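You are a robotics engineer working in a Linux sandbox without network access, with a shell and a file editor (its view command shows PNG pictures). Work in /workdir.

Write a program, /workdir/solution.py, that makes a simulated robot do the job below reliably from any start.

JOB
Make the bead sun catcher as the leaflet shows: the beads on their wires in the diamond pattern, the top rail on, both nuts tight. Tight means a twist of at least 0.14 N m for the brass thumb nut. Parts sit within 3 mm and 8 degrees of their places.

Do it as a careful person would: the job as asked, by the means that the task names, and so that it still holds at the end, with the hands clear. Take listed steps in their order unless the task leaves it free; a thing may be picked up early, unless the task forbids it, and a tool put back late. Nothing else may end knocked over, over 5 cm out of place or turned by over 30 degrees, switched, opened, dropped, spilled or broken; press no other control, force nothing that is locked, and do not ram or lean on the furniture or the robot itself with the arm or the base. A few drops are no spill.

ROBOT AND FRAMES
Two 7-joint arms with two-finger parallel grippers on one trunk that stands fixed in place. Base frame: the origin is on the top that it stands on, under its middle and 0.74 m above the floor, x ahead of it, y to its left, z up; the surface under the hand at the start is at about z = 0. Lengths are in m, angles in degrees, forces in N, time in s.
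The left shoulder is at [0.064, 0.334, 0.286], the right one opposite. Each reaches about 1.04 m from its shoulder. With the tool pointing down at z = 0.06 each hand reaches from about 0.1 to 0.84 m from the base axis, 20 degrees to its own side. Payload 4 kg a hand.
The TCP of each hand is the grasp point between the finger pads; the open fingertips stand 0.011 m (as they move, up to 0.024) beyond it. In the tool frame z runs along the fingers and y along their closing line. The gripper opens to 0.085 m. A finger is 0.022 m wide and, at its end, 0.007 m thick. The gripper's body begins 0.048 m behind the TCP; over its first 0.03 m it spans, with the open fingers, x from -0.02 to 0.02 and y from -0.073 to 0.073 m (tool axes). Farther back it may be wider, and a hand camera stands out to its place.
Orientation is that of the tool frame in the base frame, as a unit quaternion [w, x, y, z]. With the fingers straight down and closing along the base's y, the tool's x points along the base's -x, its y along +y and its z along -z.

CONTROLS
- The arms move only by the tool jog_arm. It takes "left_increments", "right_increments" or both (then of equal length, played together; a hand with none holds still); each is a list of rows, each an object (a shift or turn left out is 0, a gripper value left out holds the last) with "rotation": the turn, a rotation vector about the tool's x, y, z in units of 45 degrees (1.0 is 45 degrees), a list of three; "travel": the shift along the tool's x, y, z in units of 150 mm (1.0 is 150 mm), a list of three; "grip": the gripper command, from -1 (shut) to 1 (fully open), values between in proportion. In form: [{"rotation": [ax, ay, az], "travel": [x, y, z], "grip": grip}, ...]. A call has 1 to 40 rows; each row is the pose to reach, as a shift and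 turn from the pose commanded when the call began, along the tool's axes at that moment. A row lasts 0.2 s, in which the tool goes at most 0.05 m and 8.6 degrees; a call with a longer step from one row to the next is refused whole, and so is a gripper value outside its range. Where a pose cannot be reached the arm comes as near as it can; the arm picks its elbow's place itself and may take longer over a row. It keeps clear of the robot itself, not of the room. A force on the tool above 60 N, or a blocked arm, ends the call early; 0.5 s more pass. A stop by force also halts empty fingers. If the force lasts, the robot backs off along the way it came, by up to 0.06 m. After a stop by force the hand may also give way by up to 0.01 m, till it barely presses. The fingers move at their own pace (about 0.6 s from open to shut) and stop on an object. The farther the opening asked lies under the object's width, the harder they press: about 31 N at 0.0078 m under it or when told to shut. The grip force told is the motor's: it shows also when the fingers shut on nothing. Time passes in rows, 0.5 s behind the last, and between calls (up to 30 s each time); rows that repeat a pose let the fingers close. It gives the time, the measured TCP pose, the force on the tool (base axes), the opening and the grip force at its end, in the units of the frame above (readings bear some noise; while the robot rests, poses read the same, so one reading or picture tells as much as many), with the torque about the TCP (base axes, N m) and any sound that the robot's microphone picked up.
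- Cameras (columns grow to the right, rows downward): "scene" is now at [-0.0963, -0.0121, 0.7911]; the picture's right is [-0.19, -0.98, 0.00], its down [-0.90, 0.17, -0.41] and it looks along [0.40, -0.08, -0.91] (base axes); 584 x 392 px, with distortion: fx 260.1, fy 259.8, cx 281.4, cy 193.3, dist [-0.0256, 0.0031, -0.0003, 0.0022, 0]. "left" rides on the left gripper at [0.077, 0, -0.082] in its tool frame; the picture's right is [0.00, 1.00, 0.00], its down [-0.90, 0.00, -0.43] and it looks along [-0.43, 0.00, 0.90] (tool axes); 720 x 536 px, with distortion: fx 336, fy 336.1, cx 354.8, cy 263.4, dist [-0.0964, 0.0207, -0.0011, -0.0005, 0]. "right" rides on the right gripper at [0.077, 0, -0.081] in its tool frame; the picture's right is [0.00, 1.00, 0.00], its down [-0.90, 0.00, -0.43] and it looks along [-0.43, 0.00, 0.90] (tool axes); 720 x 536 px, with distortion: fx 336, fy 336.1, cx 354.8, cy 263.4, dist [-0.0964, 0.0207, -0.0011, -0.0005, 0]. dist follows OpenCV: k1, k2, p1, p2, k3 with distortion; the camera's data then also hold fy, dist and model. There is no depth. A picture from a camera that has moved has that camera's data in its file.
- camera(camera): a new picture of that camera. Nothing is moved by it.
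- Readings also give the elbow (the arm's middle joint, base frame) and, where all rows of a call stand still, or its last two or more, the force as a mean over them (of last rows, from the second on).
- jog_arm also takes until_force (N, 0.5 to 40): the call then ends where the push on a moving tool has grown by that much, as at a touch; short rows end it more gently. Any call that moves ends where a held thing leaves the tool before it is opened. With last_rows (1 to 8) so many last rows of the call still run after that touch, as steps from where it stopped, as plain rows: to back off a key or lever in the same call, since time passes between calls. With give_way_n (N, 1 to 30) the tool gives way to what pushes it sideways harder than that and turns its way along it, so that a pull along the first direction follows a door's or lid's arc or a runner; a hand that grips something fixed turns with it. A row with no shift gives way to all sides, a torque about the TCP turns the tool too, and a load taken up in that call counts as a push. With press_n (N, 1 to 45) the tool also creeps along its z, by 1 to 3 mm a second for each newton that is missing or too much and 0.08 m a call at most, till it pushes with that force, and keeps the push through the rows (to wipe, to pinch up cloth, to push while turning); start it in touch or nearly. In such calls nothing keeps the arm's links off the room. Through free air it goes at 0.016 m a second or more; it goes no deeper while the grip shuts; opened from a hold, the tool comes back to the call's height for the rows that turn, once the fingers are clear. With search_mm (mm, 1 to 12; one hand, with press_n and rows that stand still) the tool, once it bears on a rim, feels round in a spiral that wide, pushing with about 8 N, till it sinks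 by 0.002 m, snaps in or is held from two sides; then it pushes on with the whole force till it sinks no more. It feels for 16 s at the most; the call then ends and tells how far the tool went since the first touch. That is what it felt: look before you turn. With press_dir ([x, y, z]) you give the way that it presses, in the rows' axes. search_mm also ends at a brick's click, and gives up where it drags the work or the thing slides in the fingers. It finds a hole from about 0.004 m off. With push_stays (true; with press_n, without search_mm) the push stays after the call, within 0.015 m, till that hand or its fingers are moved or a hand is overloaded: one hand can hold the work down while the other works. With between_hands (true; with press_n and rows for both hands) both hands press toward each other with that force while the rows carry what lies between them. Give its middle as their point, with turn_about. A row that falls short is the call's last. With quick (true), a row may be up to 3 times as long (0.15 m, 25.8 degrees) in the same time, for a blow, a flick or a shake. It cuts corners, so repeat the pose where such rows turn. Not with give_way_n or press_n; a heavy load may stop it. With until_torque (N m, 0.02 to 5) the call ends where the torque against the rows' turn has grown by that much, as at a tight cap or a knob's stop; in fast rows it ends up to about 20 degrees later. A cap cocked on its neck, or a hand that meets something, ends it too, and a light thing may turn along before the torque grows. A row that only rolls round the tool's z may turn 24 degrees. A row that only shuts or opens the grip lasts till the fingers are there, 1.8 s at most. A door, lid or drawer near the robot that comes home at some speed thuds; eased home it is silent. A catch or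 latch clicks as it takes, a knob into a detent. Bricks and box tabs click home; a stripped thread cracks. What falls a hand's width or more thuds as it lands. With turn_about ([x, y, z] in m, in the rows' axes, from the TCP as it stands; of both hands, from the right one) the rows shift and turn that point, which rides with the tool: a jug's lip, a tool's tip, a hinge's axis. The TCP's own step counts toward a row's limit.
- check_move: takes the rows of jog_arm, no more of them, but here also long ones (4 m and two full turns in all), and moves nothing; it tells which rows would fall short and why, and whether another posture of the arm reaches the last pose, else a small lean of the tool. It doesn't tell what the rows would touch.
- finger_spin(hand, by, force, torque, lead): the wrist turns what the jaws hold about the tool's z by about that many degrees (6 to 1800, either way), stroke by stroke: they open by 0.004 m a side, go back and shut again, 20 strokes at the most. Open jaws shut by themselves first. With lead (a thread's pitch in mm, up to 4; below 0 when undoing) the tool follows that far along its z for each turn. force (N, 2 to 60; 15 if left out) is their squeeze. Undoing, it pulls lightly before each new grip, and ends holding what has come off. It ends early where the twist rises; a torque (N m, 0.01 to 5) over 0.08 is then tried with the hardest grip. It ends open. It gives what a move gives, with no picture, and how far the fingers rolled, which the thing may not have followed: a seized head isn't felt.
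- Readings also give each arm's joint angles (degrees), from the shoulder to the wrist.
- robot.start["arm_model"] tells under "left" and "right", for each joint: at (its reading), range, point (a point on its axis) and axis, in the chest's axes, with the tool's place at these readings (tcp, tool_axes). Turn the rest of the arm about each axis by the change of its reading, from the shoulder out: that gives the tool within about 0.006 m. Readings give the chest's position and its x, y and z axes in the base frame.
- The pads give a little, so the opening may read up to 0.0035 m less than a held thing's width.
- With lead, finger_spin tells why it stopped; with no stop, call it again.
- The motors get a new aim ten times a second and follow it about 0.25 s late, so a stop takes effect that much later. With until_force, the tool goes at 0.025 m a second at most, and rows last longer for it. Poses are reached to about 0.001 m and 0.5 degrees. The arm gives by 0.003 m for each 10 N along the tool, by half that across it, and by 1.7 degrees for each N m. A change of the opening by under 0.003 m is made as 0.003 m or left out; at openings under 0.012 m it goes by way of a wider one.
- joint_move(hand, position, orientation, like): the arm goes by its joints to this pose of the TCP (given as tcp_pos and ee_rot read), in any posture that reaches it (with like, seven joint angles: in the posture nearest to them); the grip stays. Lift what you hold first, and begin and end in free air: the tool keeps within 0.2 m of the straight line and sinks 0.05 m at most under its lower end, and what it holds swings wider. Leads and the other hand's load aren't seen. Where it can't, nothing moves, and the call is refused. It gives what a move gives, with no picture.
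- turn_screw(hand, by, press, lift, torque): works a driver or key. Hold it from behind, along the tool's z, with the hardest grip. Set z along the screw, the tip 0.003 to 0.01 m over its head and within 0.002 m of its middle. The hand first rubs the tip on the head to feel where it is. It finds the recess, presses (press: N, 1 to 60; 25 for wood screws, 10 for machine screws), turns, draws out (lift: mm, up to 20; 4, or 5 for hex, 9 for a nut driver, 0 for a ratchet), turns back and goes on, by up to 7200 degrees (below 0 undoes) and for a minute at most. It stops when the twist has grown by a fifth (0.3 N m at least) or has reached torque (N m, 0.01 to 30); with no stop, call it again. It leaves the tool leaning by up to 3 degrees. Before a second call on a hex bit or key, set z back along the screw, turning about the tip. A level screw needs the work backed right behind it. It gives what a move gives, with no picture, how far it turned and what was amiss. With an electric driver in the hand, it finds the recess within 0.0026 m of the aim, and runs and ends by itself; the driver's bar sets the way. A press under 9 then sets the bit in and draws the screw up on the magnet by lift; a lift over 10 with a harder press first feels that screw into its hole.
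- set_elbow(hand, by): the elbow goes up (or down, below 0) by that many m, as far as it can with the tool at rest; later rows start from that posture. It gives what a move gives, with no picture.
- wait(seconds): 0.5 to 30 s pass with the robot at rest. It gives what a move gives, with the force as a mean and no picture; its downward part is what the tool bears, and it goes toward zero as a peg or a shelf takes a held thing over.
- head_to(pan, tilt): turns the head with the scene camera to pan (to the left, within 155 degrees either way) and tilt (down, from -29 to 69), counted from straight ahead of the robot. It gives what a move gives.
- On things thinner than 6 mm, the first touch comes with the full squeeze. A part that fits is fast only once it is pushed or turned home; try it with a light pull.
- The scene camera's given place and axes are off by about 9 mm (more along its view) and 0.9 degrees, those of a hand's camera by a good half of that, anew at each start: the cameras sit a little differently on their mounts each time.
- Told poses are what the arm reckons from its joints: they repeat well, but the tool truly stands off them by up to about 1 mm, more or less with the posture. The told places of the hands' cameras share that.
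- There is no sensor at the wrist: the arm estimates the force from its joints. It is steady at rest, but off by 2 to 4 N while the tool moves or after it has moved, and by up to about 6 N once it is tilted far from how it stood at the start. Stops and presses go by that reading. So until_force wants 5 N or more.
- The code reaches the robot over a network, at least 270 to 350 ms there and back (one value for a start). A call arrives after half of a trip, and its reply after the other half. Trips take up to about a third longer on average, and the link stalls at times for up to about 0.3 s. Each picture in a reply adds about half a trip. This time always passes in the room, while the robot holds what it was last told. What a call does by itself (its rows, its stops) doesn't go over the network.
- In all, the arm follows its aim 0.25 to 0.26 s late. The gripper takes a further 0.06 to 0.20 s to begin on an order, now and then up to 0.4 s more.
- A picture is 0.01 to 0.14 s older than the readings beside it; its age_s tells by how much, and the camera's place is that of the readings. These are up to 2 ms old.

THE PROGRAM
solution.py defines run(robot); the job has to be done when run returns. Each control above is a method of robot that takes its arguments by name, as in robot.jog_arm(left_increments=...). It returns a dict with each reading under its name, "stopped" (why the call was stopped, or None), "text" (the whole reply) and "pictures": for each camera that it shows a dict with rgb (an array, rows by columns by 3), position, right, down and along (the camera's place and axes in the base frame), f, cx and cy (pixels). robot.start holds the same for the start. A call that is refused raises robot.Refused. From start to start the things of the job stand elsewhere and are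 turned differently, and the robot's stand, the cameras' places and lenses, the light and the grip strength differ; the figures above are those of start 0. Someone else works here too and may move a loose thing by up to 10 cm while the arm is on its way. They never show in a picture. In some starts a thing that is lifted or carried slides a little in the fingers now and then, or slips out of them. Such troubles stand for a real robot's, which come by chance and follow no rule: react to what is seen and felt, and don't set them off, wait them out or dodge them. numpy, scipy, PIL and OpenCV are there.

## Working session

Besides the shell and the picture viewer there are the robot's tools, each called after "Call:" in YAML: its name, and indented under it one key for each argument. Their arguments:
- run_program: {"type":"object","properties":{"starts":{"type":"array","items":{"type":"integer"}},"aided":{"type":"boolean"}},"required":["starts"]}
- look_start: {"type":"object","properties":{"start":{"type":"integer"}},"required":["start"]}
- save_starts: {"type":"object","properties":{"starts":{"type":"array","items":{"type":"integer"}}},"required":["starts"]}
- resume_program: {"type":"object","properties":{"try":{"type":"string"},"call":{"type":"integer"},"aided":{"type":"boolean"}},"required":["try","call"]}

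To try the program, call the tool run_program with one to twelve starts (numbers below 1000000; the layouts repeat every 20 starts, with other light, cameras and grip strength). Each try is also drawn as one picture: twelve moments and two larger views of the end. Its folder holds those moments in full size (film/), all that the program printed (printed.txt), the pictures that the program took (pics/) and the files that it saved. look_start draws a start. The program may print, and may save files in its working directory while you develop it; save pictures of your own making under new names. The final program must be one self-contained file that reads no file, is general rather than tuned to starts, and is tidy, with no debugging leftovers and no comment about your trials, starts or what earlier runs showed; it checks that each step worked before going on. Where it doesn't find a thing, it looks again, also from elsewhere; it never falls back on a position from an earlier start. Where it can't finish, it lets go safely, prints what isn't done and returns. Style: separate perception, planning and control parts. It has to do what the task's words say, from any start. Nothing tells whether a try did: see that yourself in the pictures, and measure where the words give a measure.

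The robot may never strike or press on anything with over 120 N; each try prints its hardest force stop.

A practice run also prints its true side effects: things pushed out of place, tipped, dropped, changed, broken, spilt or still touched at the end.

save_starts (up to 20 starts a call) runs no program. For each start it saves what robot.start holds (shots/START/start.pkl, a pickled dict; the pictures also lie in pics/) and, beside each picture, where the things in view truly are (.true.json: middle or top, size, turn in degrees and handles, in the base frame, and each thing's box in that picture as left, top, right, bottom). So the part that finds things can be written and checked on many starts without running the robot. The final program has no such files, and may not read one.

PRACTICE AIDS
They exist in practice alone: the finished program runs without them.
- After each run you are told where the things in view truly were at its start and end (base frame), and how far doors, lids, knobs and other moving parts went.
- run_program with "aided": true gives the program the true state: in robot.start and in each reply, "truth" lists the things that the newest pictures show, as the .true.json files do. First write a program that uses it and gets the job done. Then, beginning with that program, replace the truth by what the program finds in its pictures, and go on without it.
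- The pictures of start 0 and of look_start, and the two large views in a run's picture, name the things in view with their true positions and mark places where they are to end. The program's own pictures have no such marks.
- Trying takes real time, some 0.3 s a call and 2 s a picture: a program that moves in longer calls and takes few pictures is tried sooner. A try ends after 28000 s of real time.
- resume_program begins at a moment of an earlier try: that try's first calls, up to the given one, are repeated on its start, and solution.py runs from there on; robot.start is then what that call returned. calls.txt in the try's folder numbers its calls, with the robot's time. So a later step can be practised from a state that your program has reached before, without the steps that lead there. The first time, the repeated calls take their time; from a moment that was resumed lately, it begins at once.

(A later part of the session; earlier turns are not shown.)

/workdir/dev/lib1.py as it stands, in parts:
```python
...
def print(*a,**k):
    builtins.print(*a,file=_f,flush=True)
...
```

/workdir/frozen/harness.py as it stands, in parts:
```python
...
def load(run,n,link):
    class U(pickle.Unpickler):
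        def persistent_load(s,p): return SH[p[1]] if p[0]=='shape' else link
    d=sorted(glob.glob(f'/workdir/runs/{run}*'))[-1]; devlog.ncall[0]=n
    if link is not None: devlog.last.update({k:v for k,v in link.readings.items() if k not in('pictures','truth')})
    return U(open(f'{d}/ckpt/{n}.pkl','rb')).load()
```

```bash
cd /workdir; cat > dev/seq.py <<'F'
# sequence of hand pictures of a built run: where the TCP was for each (relative to the last picture's place = the base)
import sys,glob,os,json,numpy as np
run=sys.argv[1]
for d in sorted(glob.glob(f'/workdir/runs/{run}_start*'),key=lambda d:int(d.split('start')[-1])):
    fs=sorted([f for f in glob.glob(d+'/pics/*.json') if not f.endswith('true.json')],key=lambda f:int(os.path.basename(f).split('_')[0]))[13:]
    P=[]
    for f in fs:
        j=json.load(open(f)); r,dn,al=(np.array(j[k]) for k in('right','down','along'))
        x=-0.903*dn-0.43*al; z=-0.43*dn+0.903*al
        P.append(np.array(j['position'])-0.077*x+0.0818*z+0.017*z)
    P=np.array(P); a=P[-1,:2]; b=[p[:2] for p in P if abs(np.linalg.norm(p[:2]-a)-0.196)<0.006 and 0.115<p[2]<0.128][-1]
    u=(b-a)/np.linalg.norm(b-a); s=''
    for f,p in zip(fs,P):
        t=(p[:2]-a)@u; w=abs((p[:2]-a)@[u[1],-u[0]])
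        s+='B' if -0.02<t<0.216 and w<0.02 and p[2]>0.112 else 'H' if p[2]>0.15 else 'a'
    print(d.split('_')[-1],s.replace('aBB','.').replace('aB','|aB'))
    if len(sys.argv)>2 and d.endswith(sys.argv[2]):
        for f,p,c in zip(fs,P,s): print('  ',os.path.basename(f),c,p.round(3))
F
python dev/seq.py 025
```

```text
start53 .B......BB........BB.|aBHaHaHB.BBB.BBB
start54 .a................a|aB.BBB.BBB
start55 ..aa............aaa|aBa..a|aB.BBBaaaaaa.BBB
start56 ....aa............|aBaa|aB.BBB.BBB
start57 ..............aaaaa|aBa.|aBHaHB.BBB.BBB
start58 .......BB.a.........aHB.BBB.BBB
start59 .................aHB.BBBaaa.BBB
start60 ................|aBaaaaa.aHB.BBB.BBB
start61 .................aHB.BBBaaa.BBB
start62 ............|aBa....aHB.BBB.BBB
start63 ....aa.............aHB.BBBaaaHHHHHHHHHHHHaaa.BBB
start64 .............|aBaa....aHB.BBB.BBB
```

```bash
cd /workdir; cat > dev/sheet.py <<'F'
import sys,glob,os
from PIL import Image, ImageDraw
items=[]
for a in sys.argv[2:]:
    s,r=a.split(':'); d=f'/workdir/runs/{sys.argv[1]}_start{s}'
    fs=sorted(glob.glob(d+'/pics/*.png'),key=lambda f:int(os.path.basename(f).split('_')[0]))[13:]
    for part in r.split(','):
        lo,_,hi=part.partition('-')
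        items+=[(f'{s}:{k}',fs[k]) for k in range(int(lo),int(hi or lo)+1)]
W,H,C=320,238,6; im=Image.new('RGB',(C*W,((len(items)+C-1)//C)*H))
for k,(t,f) in enumerate(items):
    p=Image.open(f).convert('RGB').resize((W,H),Image.LANCZOS); ImageDraw.Draw(p).text((4,4),t,fill=(255,255,0)); im.paste(p,(k%C*W,k//C*H))
im.save('/workdir/v/sheet.png')
F
sed -i "s/print(d.split('_')\[-1\],s.replace.*/print(d.split('_')[-1],' '.join(f'{m.start()}:{m.group()}' for m in __import__('re').finditer('a+[BH]+',s) if m.group()!='aBB'))/" dev/seq.py; python dev/seq.py 025; python dev/sheet.py 025 53:0-3,19-23,45-49 58:18-22 63:60-64
```

```text
start53 0:aBBB 19:aBBBB 45:aBBBB 53:aBH 56:aH 58:aHB 61:aBBBBB 67:aBBBBB
start54 3:aaBB 52:aaB 55:aBBBBB 61:aBBBBB
start55 6:aaaBB 44:aaaaB 49:aaBB 56:aaB 59:aBBBBB 65:aaaaaaaBBBBB
start56 12:aaaBB 50:aB 52:aaaB 56:aBBBBB 62:aBBBBB
start57 42:aaaaaaB 49:aaBB 53:aBH 56:aHB 59:aBBBBB 65:aBBBBB
start58 18:aBBBB 26:aaBB 54:aHB 57:aBBBBB 63:aBBBBB
start59 51:aHB 54:aBBBBB 60:aaaaBBBBB
start60 48:aB 50:aaaaaaBB 58:aHB 61:aBBBBB 67:aBBBBB
start61 51:aHB 54:aBBBBB 60:aaaaBBBBB
start62 36:aB 38:aaBB 51:aHB 54:aBBBBB 60:aBBBBB
start63 12:aaaBB 53:aHB 56:aBBBBB 62:aaaHHHHHHHHHHHH 77:aaaaBBBBB
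start64 39:aB 41:aaaBB 55:aHB 58:aBBBBB 64:aBBBBB
```

View /workdir/v/sheet.png

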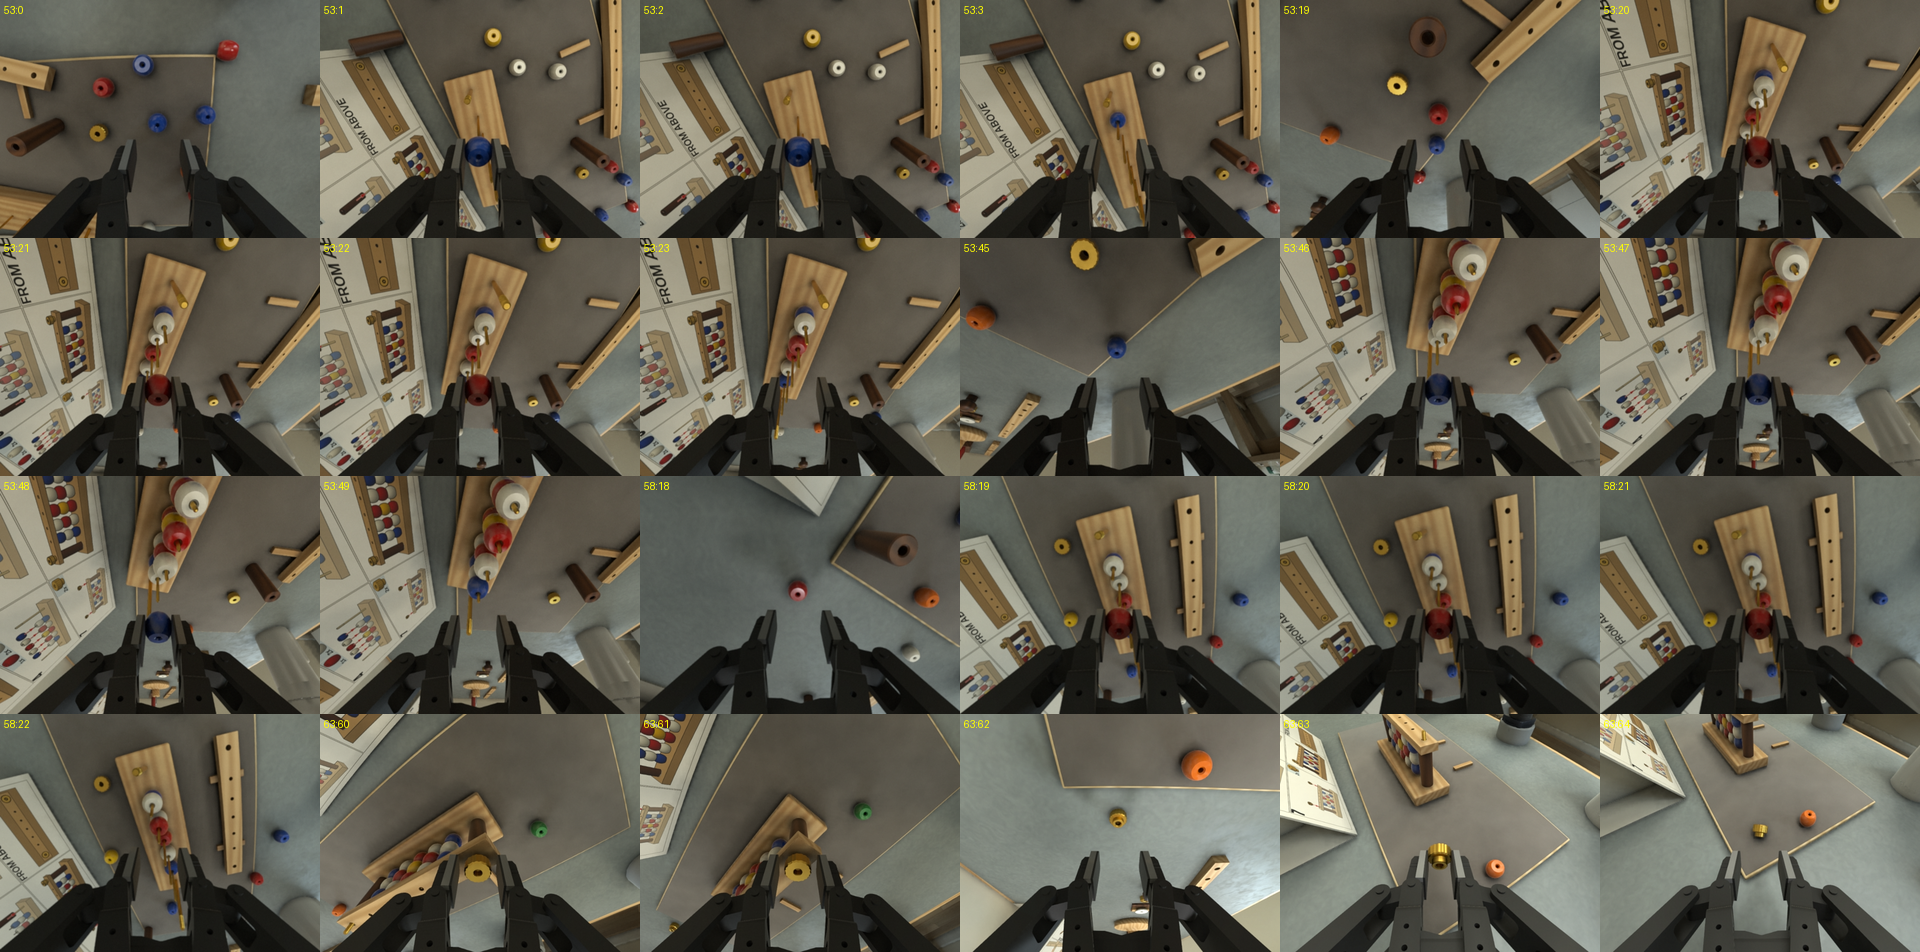

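```bash
cd /workdir; python dev/sheet.py 025 54:3-4 55:6-8,44-47,49-51,65-71 56:12-14,52-55 57:42-47 58:26-27 63:12-13
```

```text
(no output)
```

View /workdir/v/sheet.png

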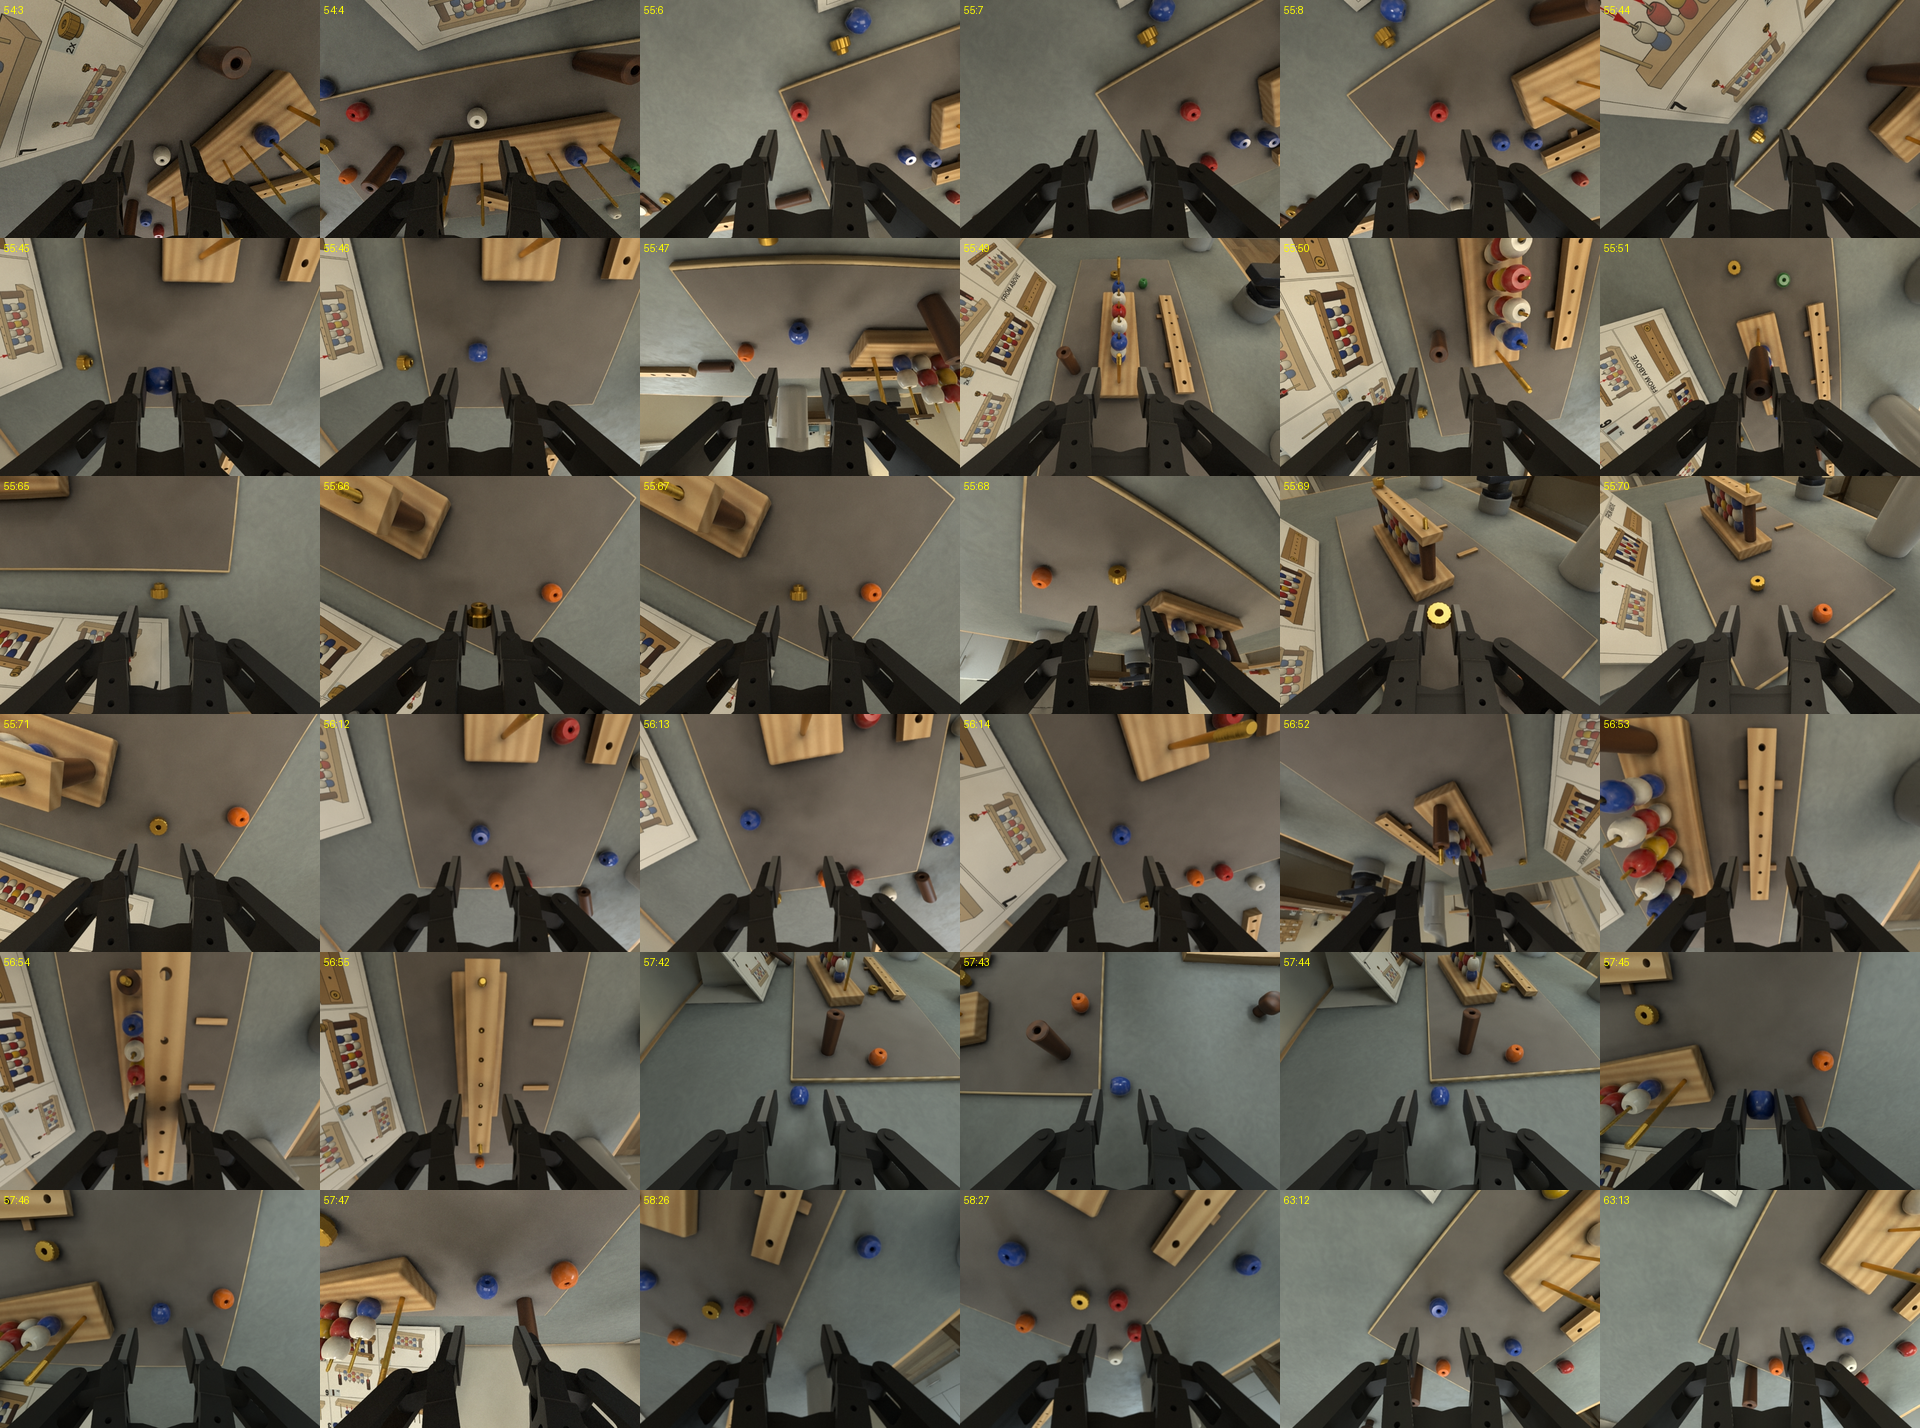

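```bash
cd /workdir; python dev/sheet.py 025 53:53-60 57:49-50,53-55 60:48-56 62:36-38 64:39-43 59:60-63 61:60-63 63:77-80
```

```text
(no output)
```

View /workdir/v/sheet.png

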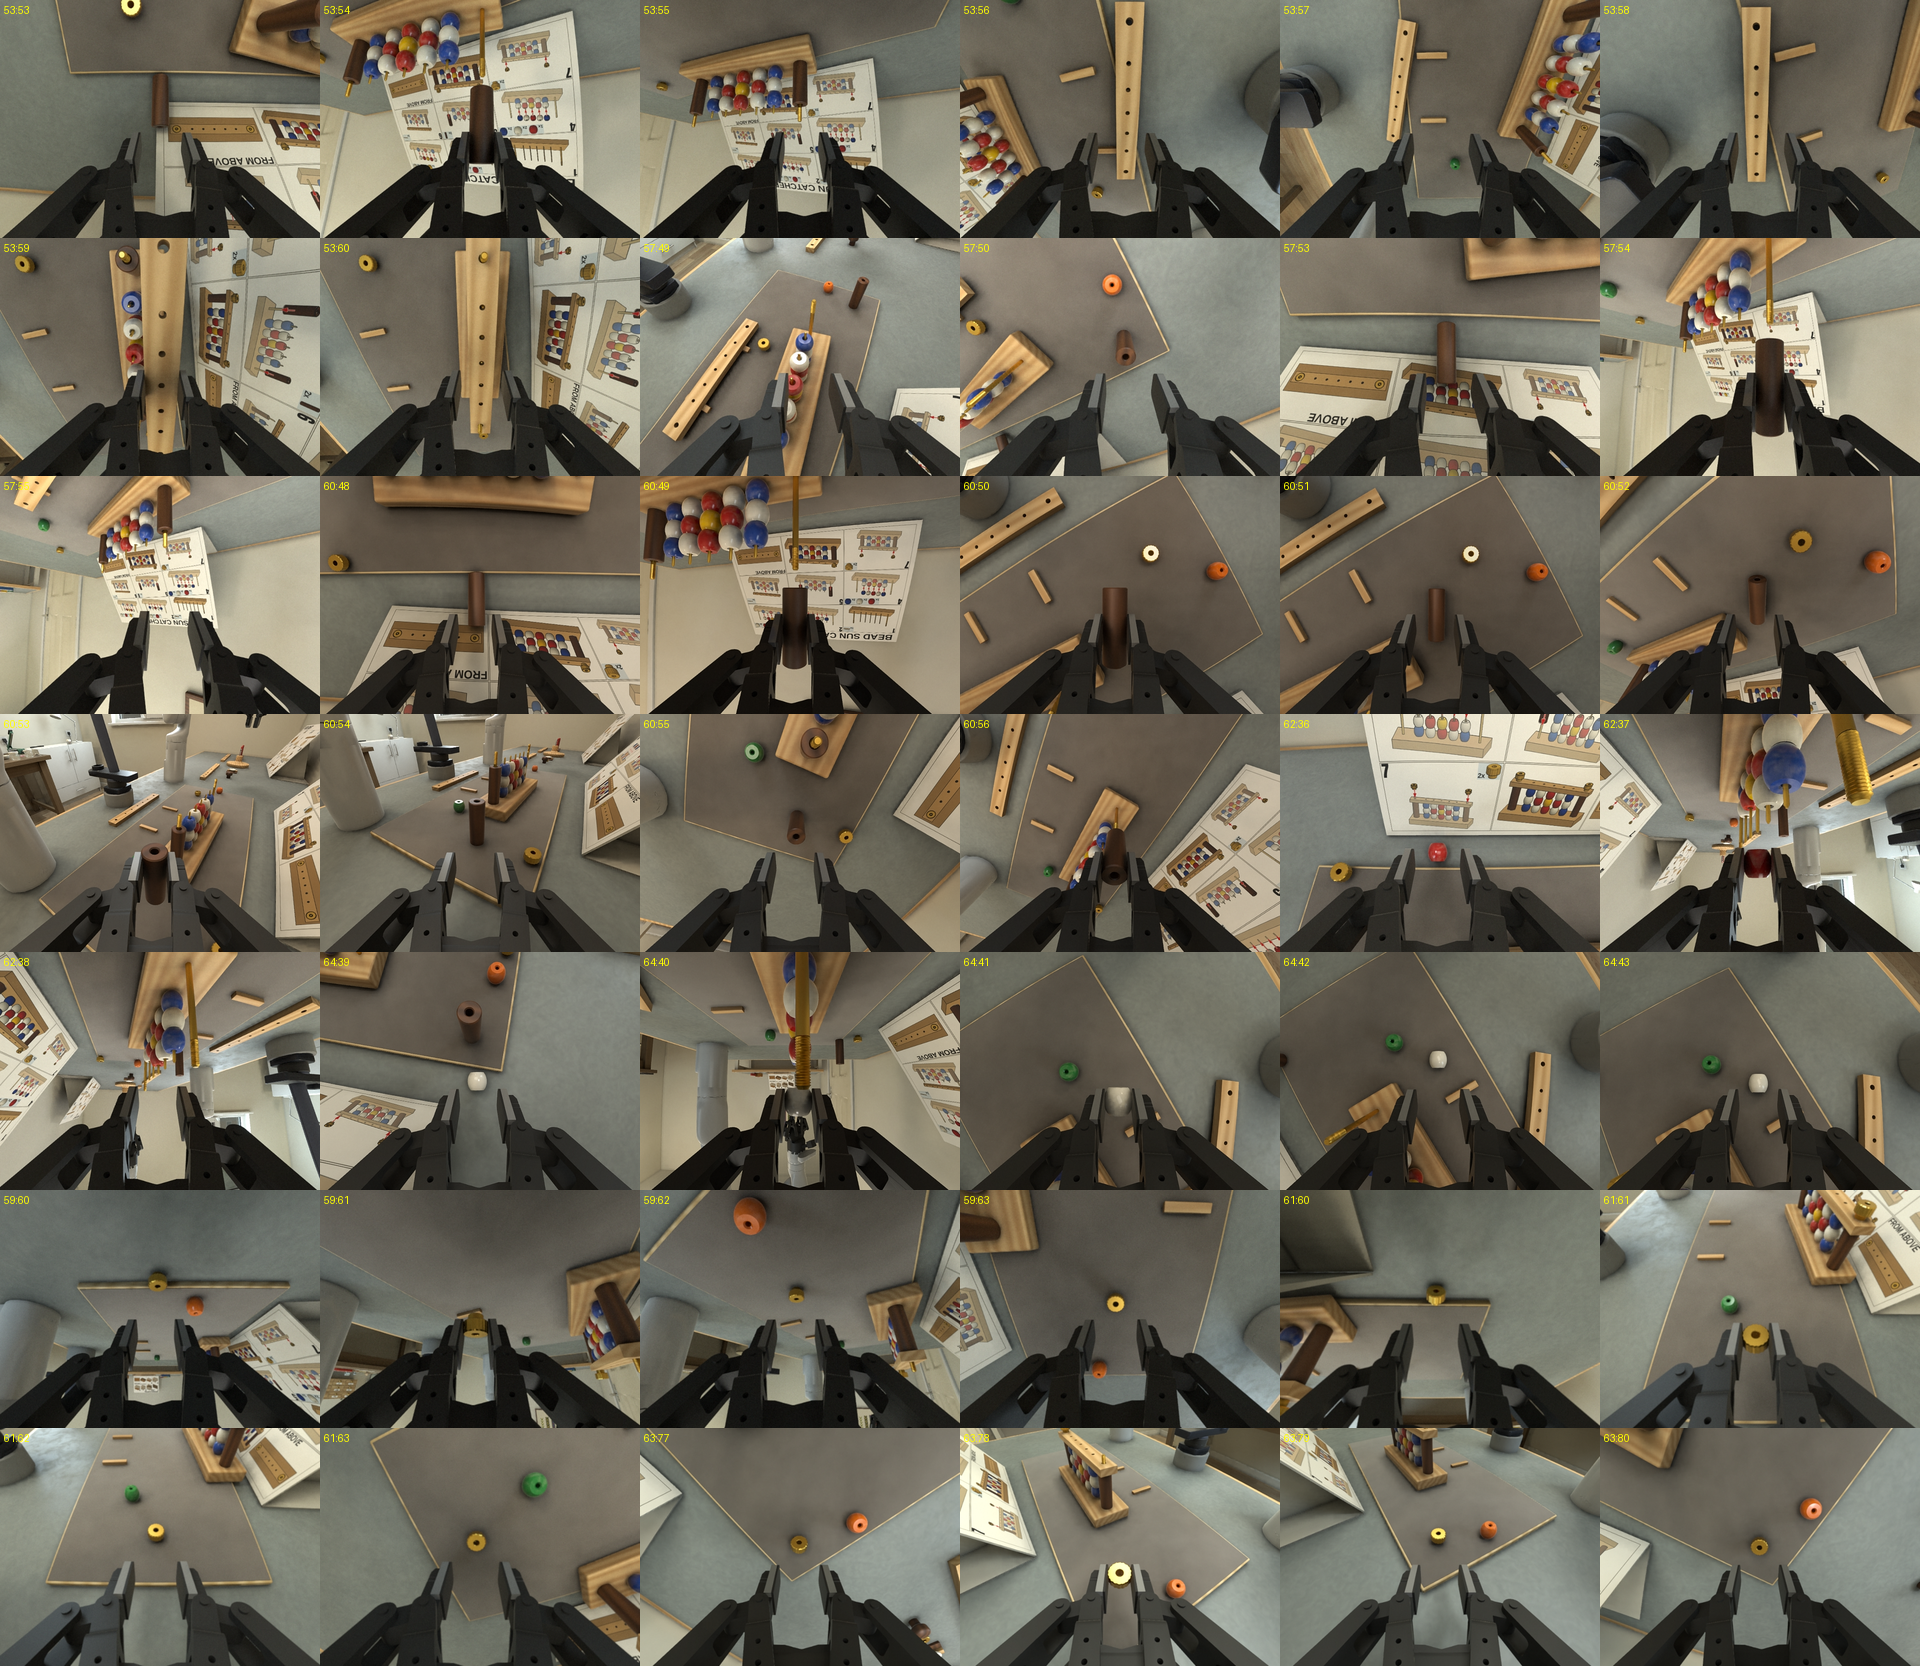

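```bash
cd /workdir; grep -n camera runs/025_start53/calls.txt | sed -n '66,70p'; awk '$1>=303 && $1<=345' runs/025_start53/calls.txt | tr '\n' ';'; python dev/seq.py 025 53 | sed -n '56,63p'; python - <<'F'
import glob,os
from PIL import Image
fs=sorted(glob.glob('/workdir/runs/025_start53/pics/*.png'),key=lambda f:int(os.path.basename(f).split('_')[0]))[13:]
im=Image.new('RGB',(720*2,536*2))
for k,i in enumerate((52,56,57,58)): im.paste(Image.open(fs[i]).convert('RGB'),(k%2*720,k//2*536))
im.save('/workdir/v/a.png')
F
```

```text
321:321 603.6 s camera
324:324 610.2 s camera
331:331 625.9 s camera
334:334 631.6 s camera
341:341 643.6 s camera
303 566.0 s check_move;304 570.6 s jog_arm;305 571.0 s check_move;306 577.3 s jog_arm;307 577.6 s camera;308 579.4 s jog_arm;309 582.1 s jog_arm;310 583.5 s jog_arm;311 585.3 s jog_arm;312 585.8 s check_move;313 589.5 s jog_arm;314 589.8 s camera;315 591.7 s jog_arm;316 597.2 s jog_arm;317 598.4 s jog_arm;318 600.5 s jog_arm;319 601.0 s check_move;320 603.2 s jog_arm;321 603.6 s camera;322 604.8 s check_move;323 609.9 s jog_arm;324 610.2 s camera;325 612.1 s jog_arm;326 614.7 s jog_arm;327 616.7 s jog_arm;328 618.3 s jog_arm;329 618.7 s check_move;330 625.5 s jog_arm;331 625.9 s camera;332 628.1 s check_move;333 631.2 s jog_arm;334 631.6 s camera;335 633.5 s jog_arm;336 636.2 s jog_arm;337 637.6 s jog_arm;338 639.4 s jog_arm;339 639.9 s check_move;340 643.3 s jog_arm;341 643.6 s camera;342 645.5 s jog_arm;343 648.2 s jog_arm;344 650.0 s jog_arm;345 651.4 s jog_arm;   356_right.json B [0.437 0.125 0.194]
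   364_right.json H [0.375 0.155 0.165]
   367_right.json a [ 0.173 -0.001  0.084]
   375_right.json H [ 0.249 -0.002  0.173]
   378_right.json a [0.167 0.    0.081]
   385_right.json H [0.452 0.023 0.151]
   390_right.json B [0.422 0.029 0.15 ]
   393_right.json a [ 0.393 -0.213  0.088]
```

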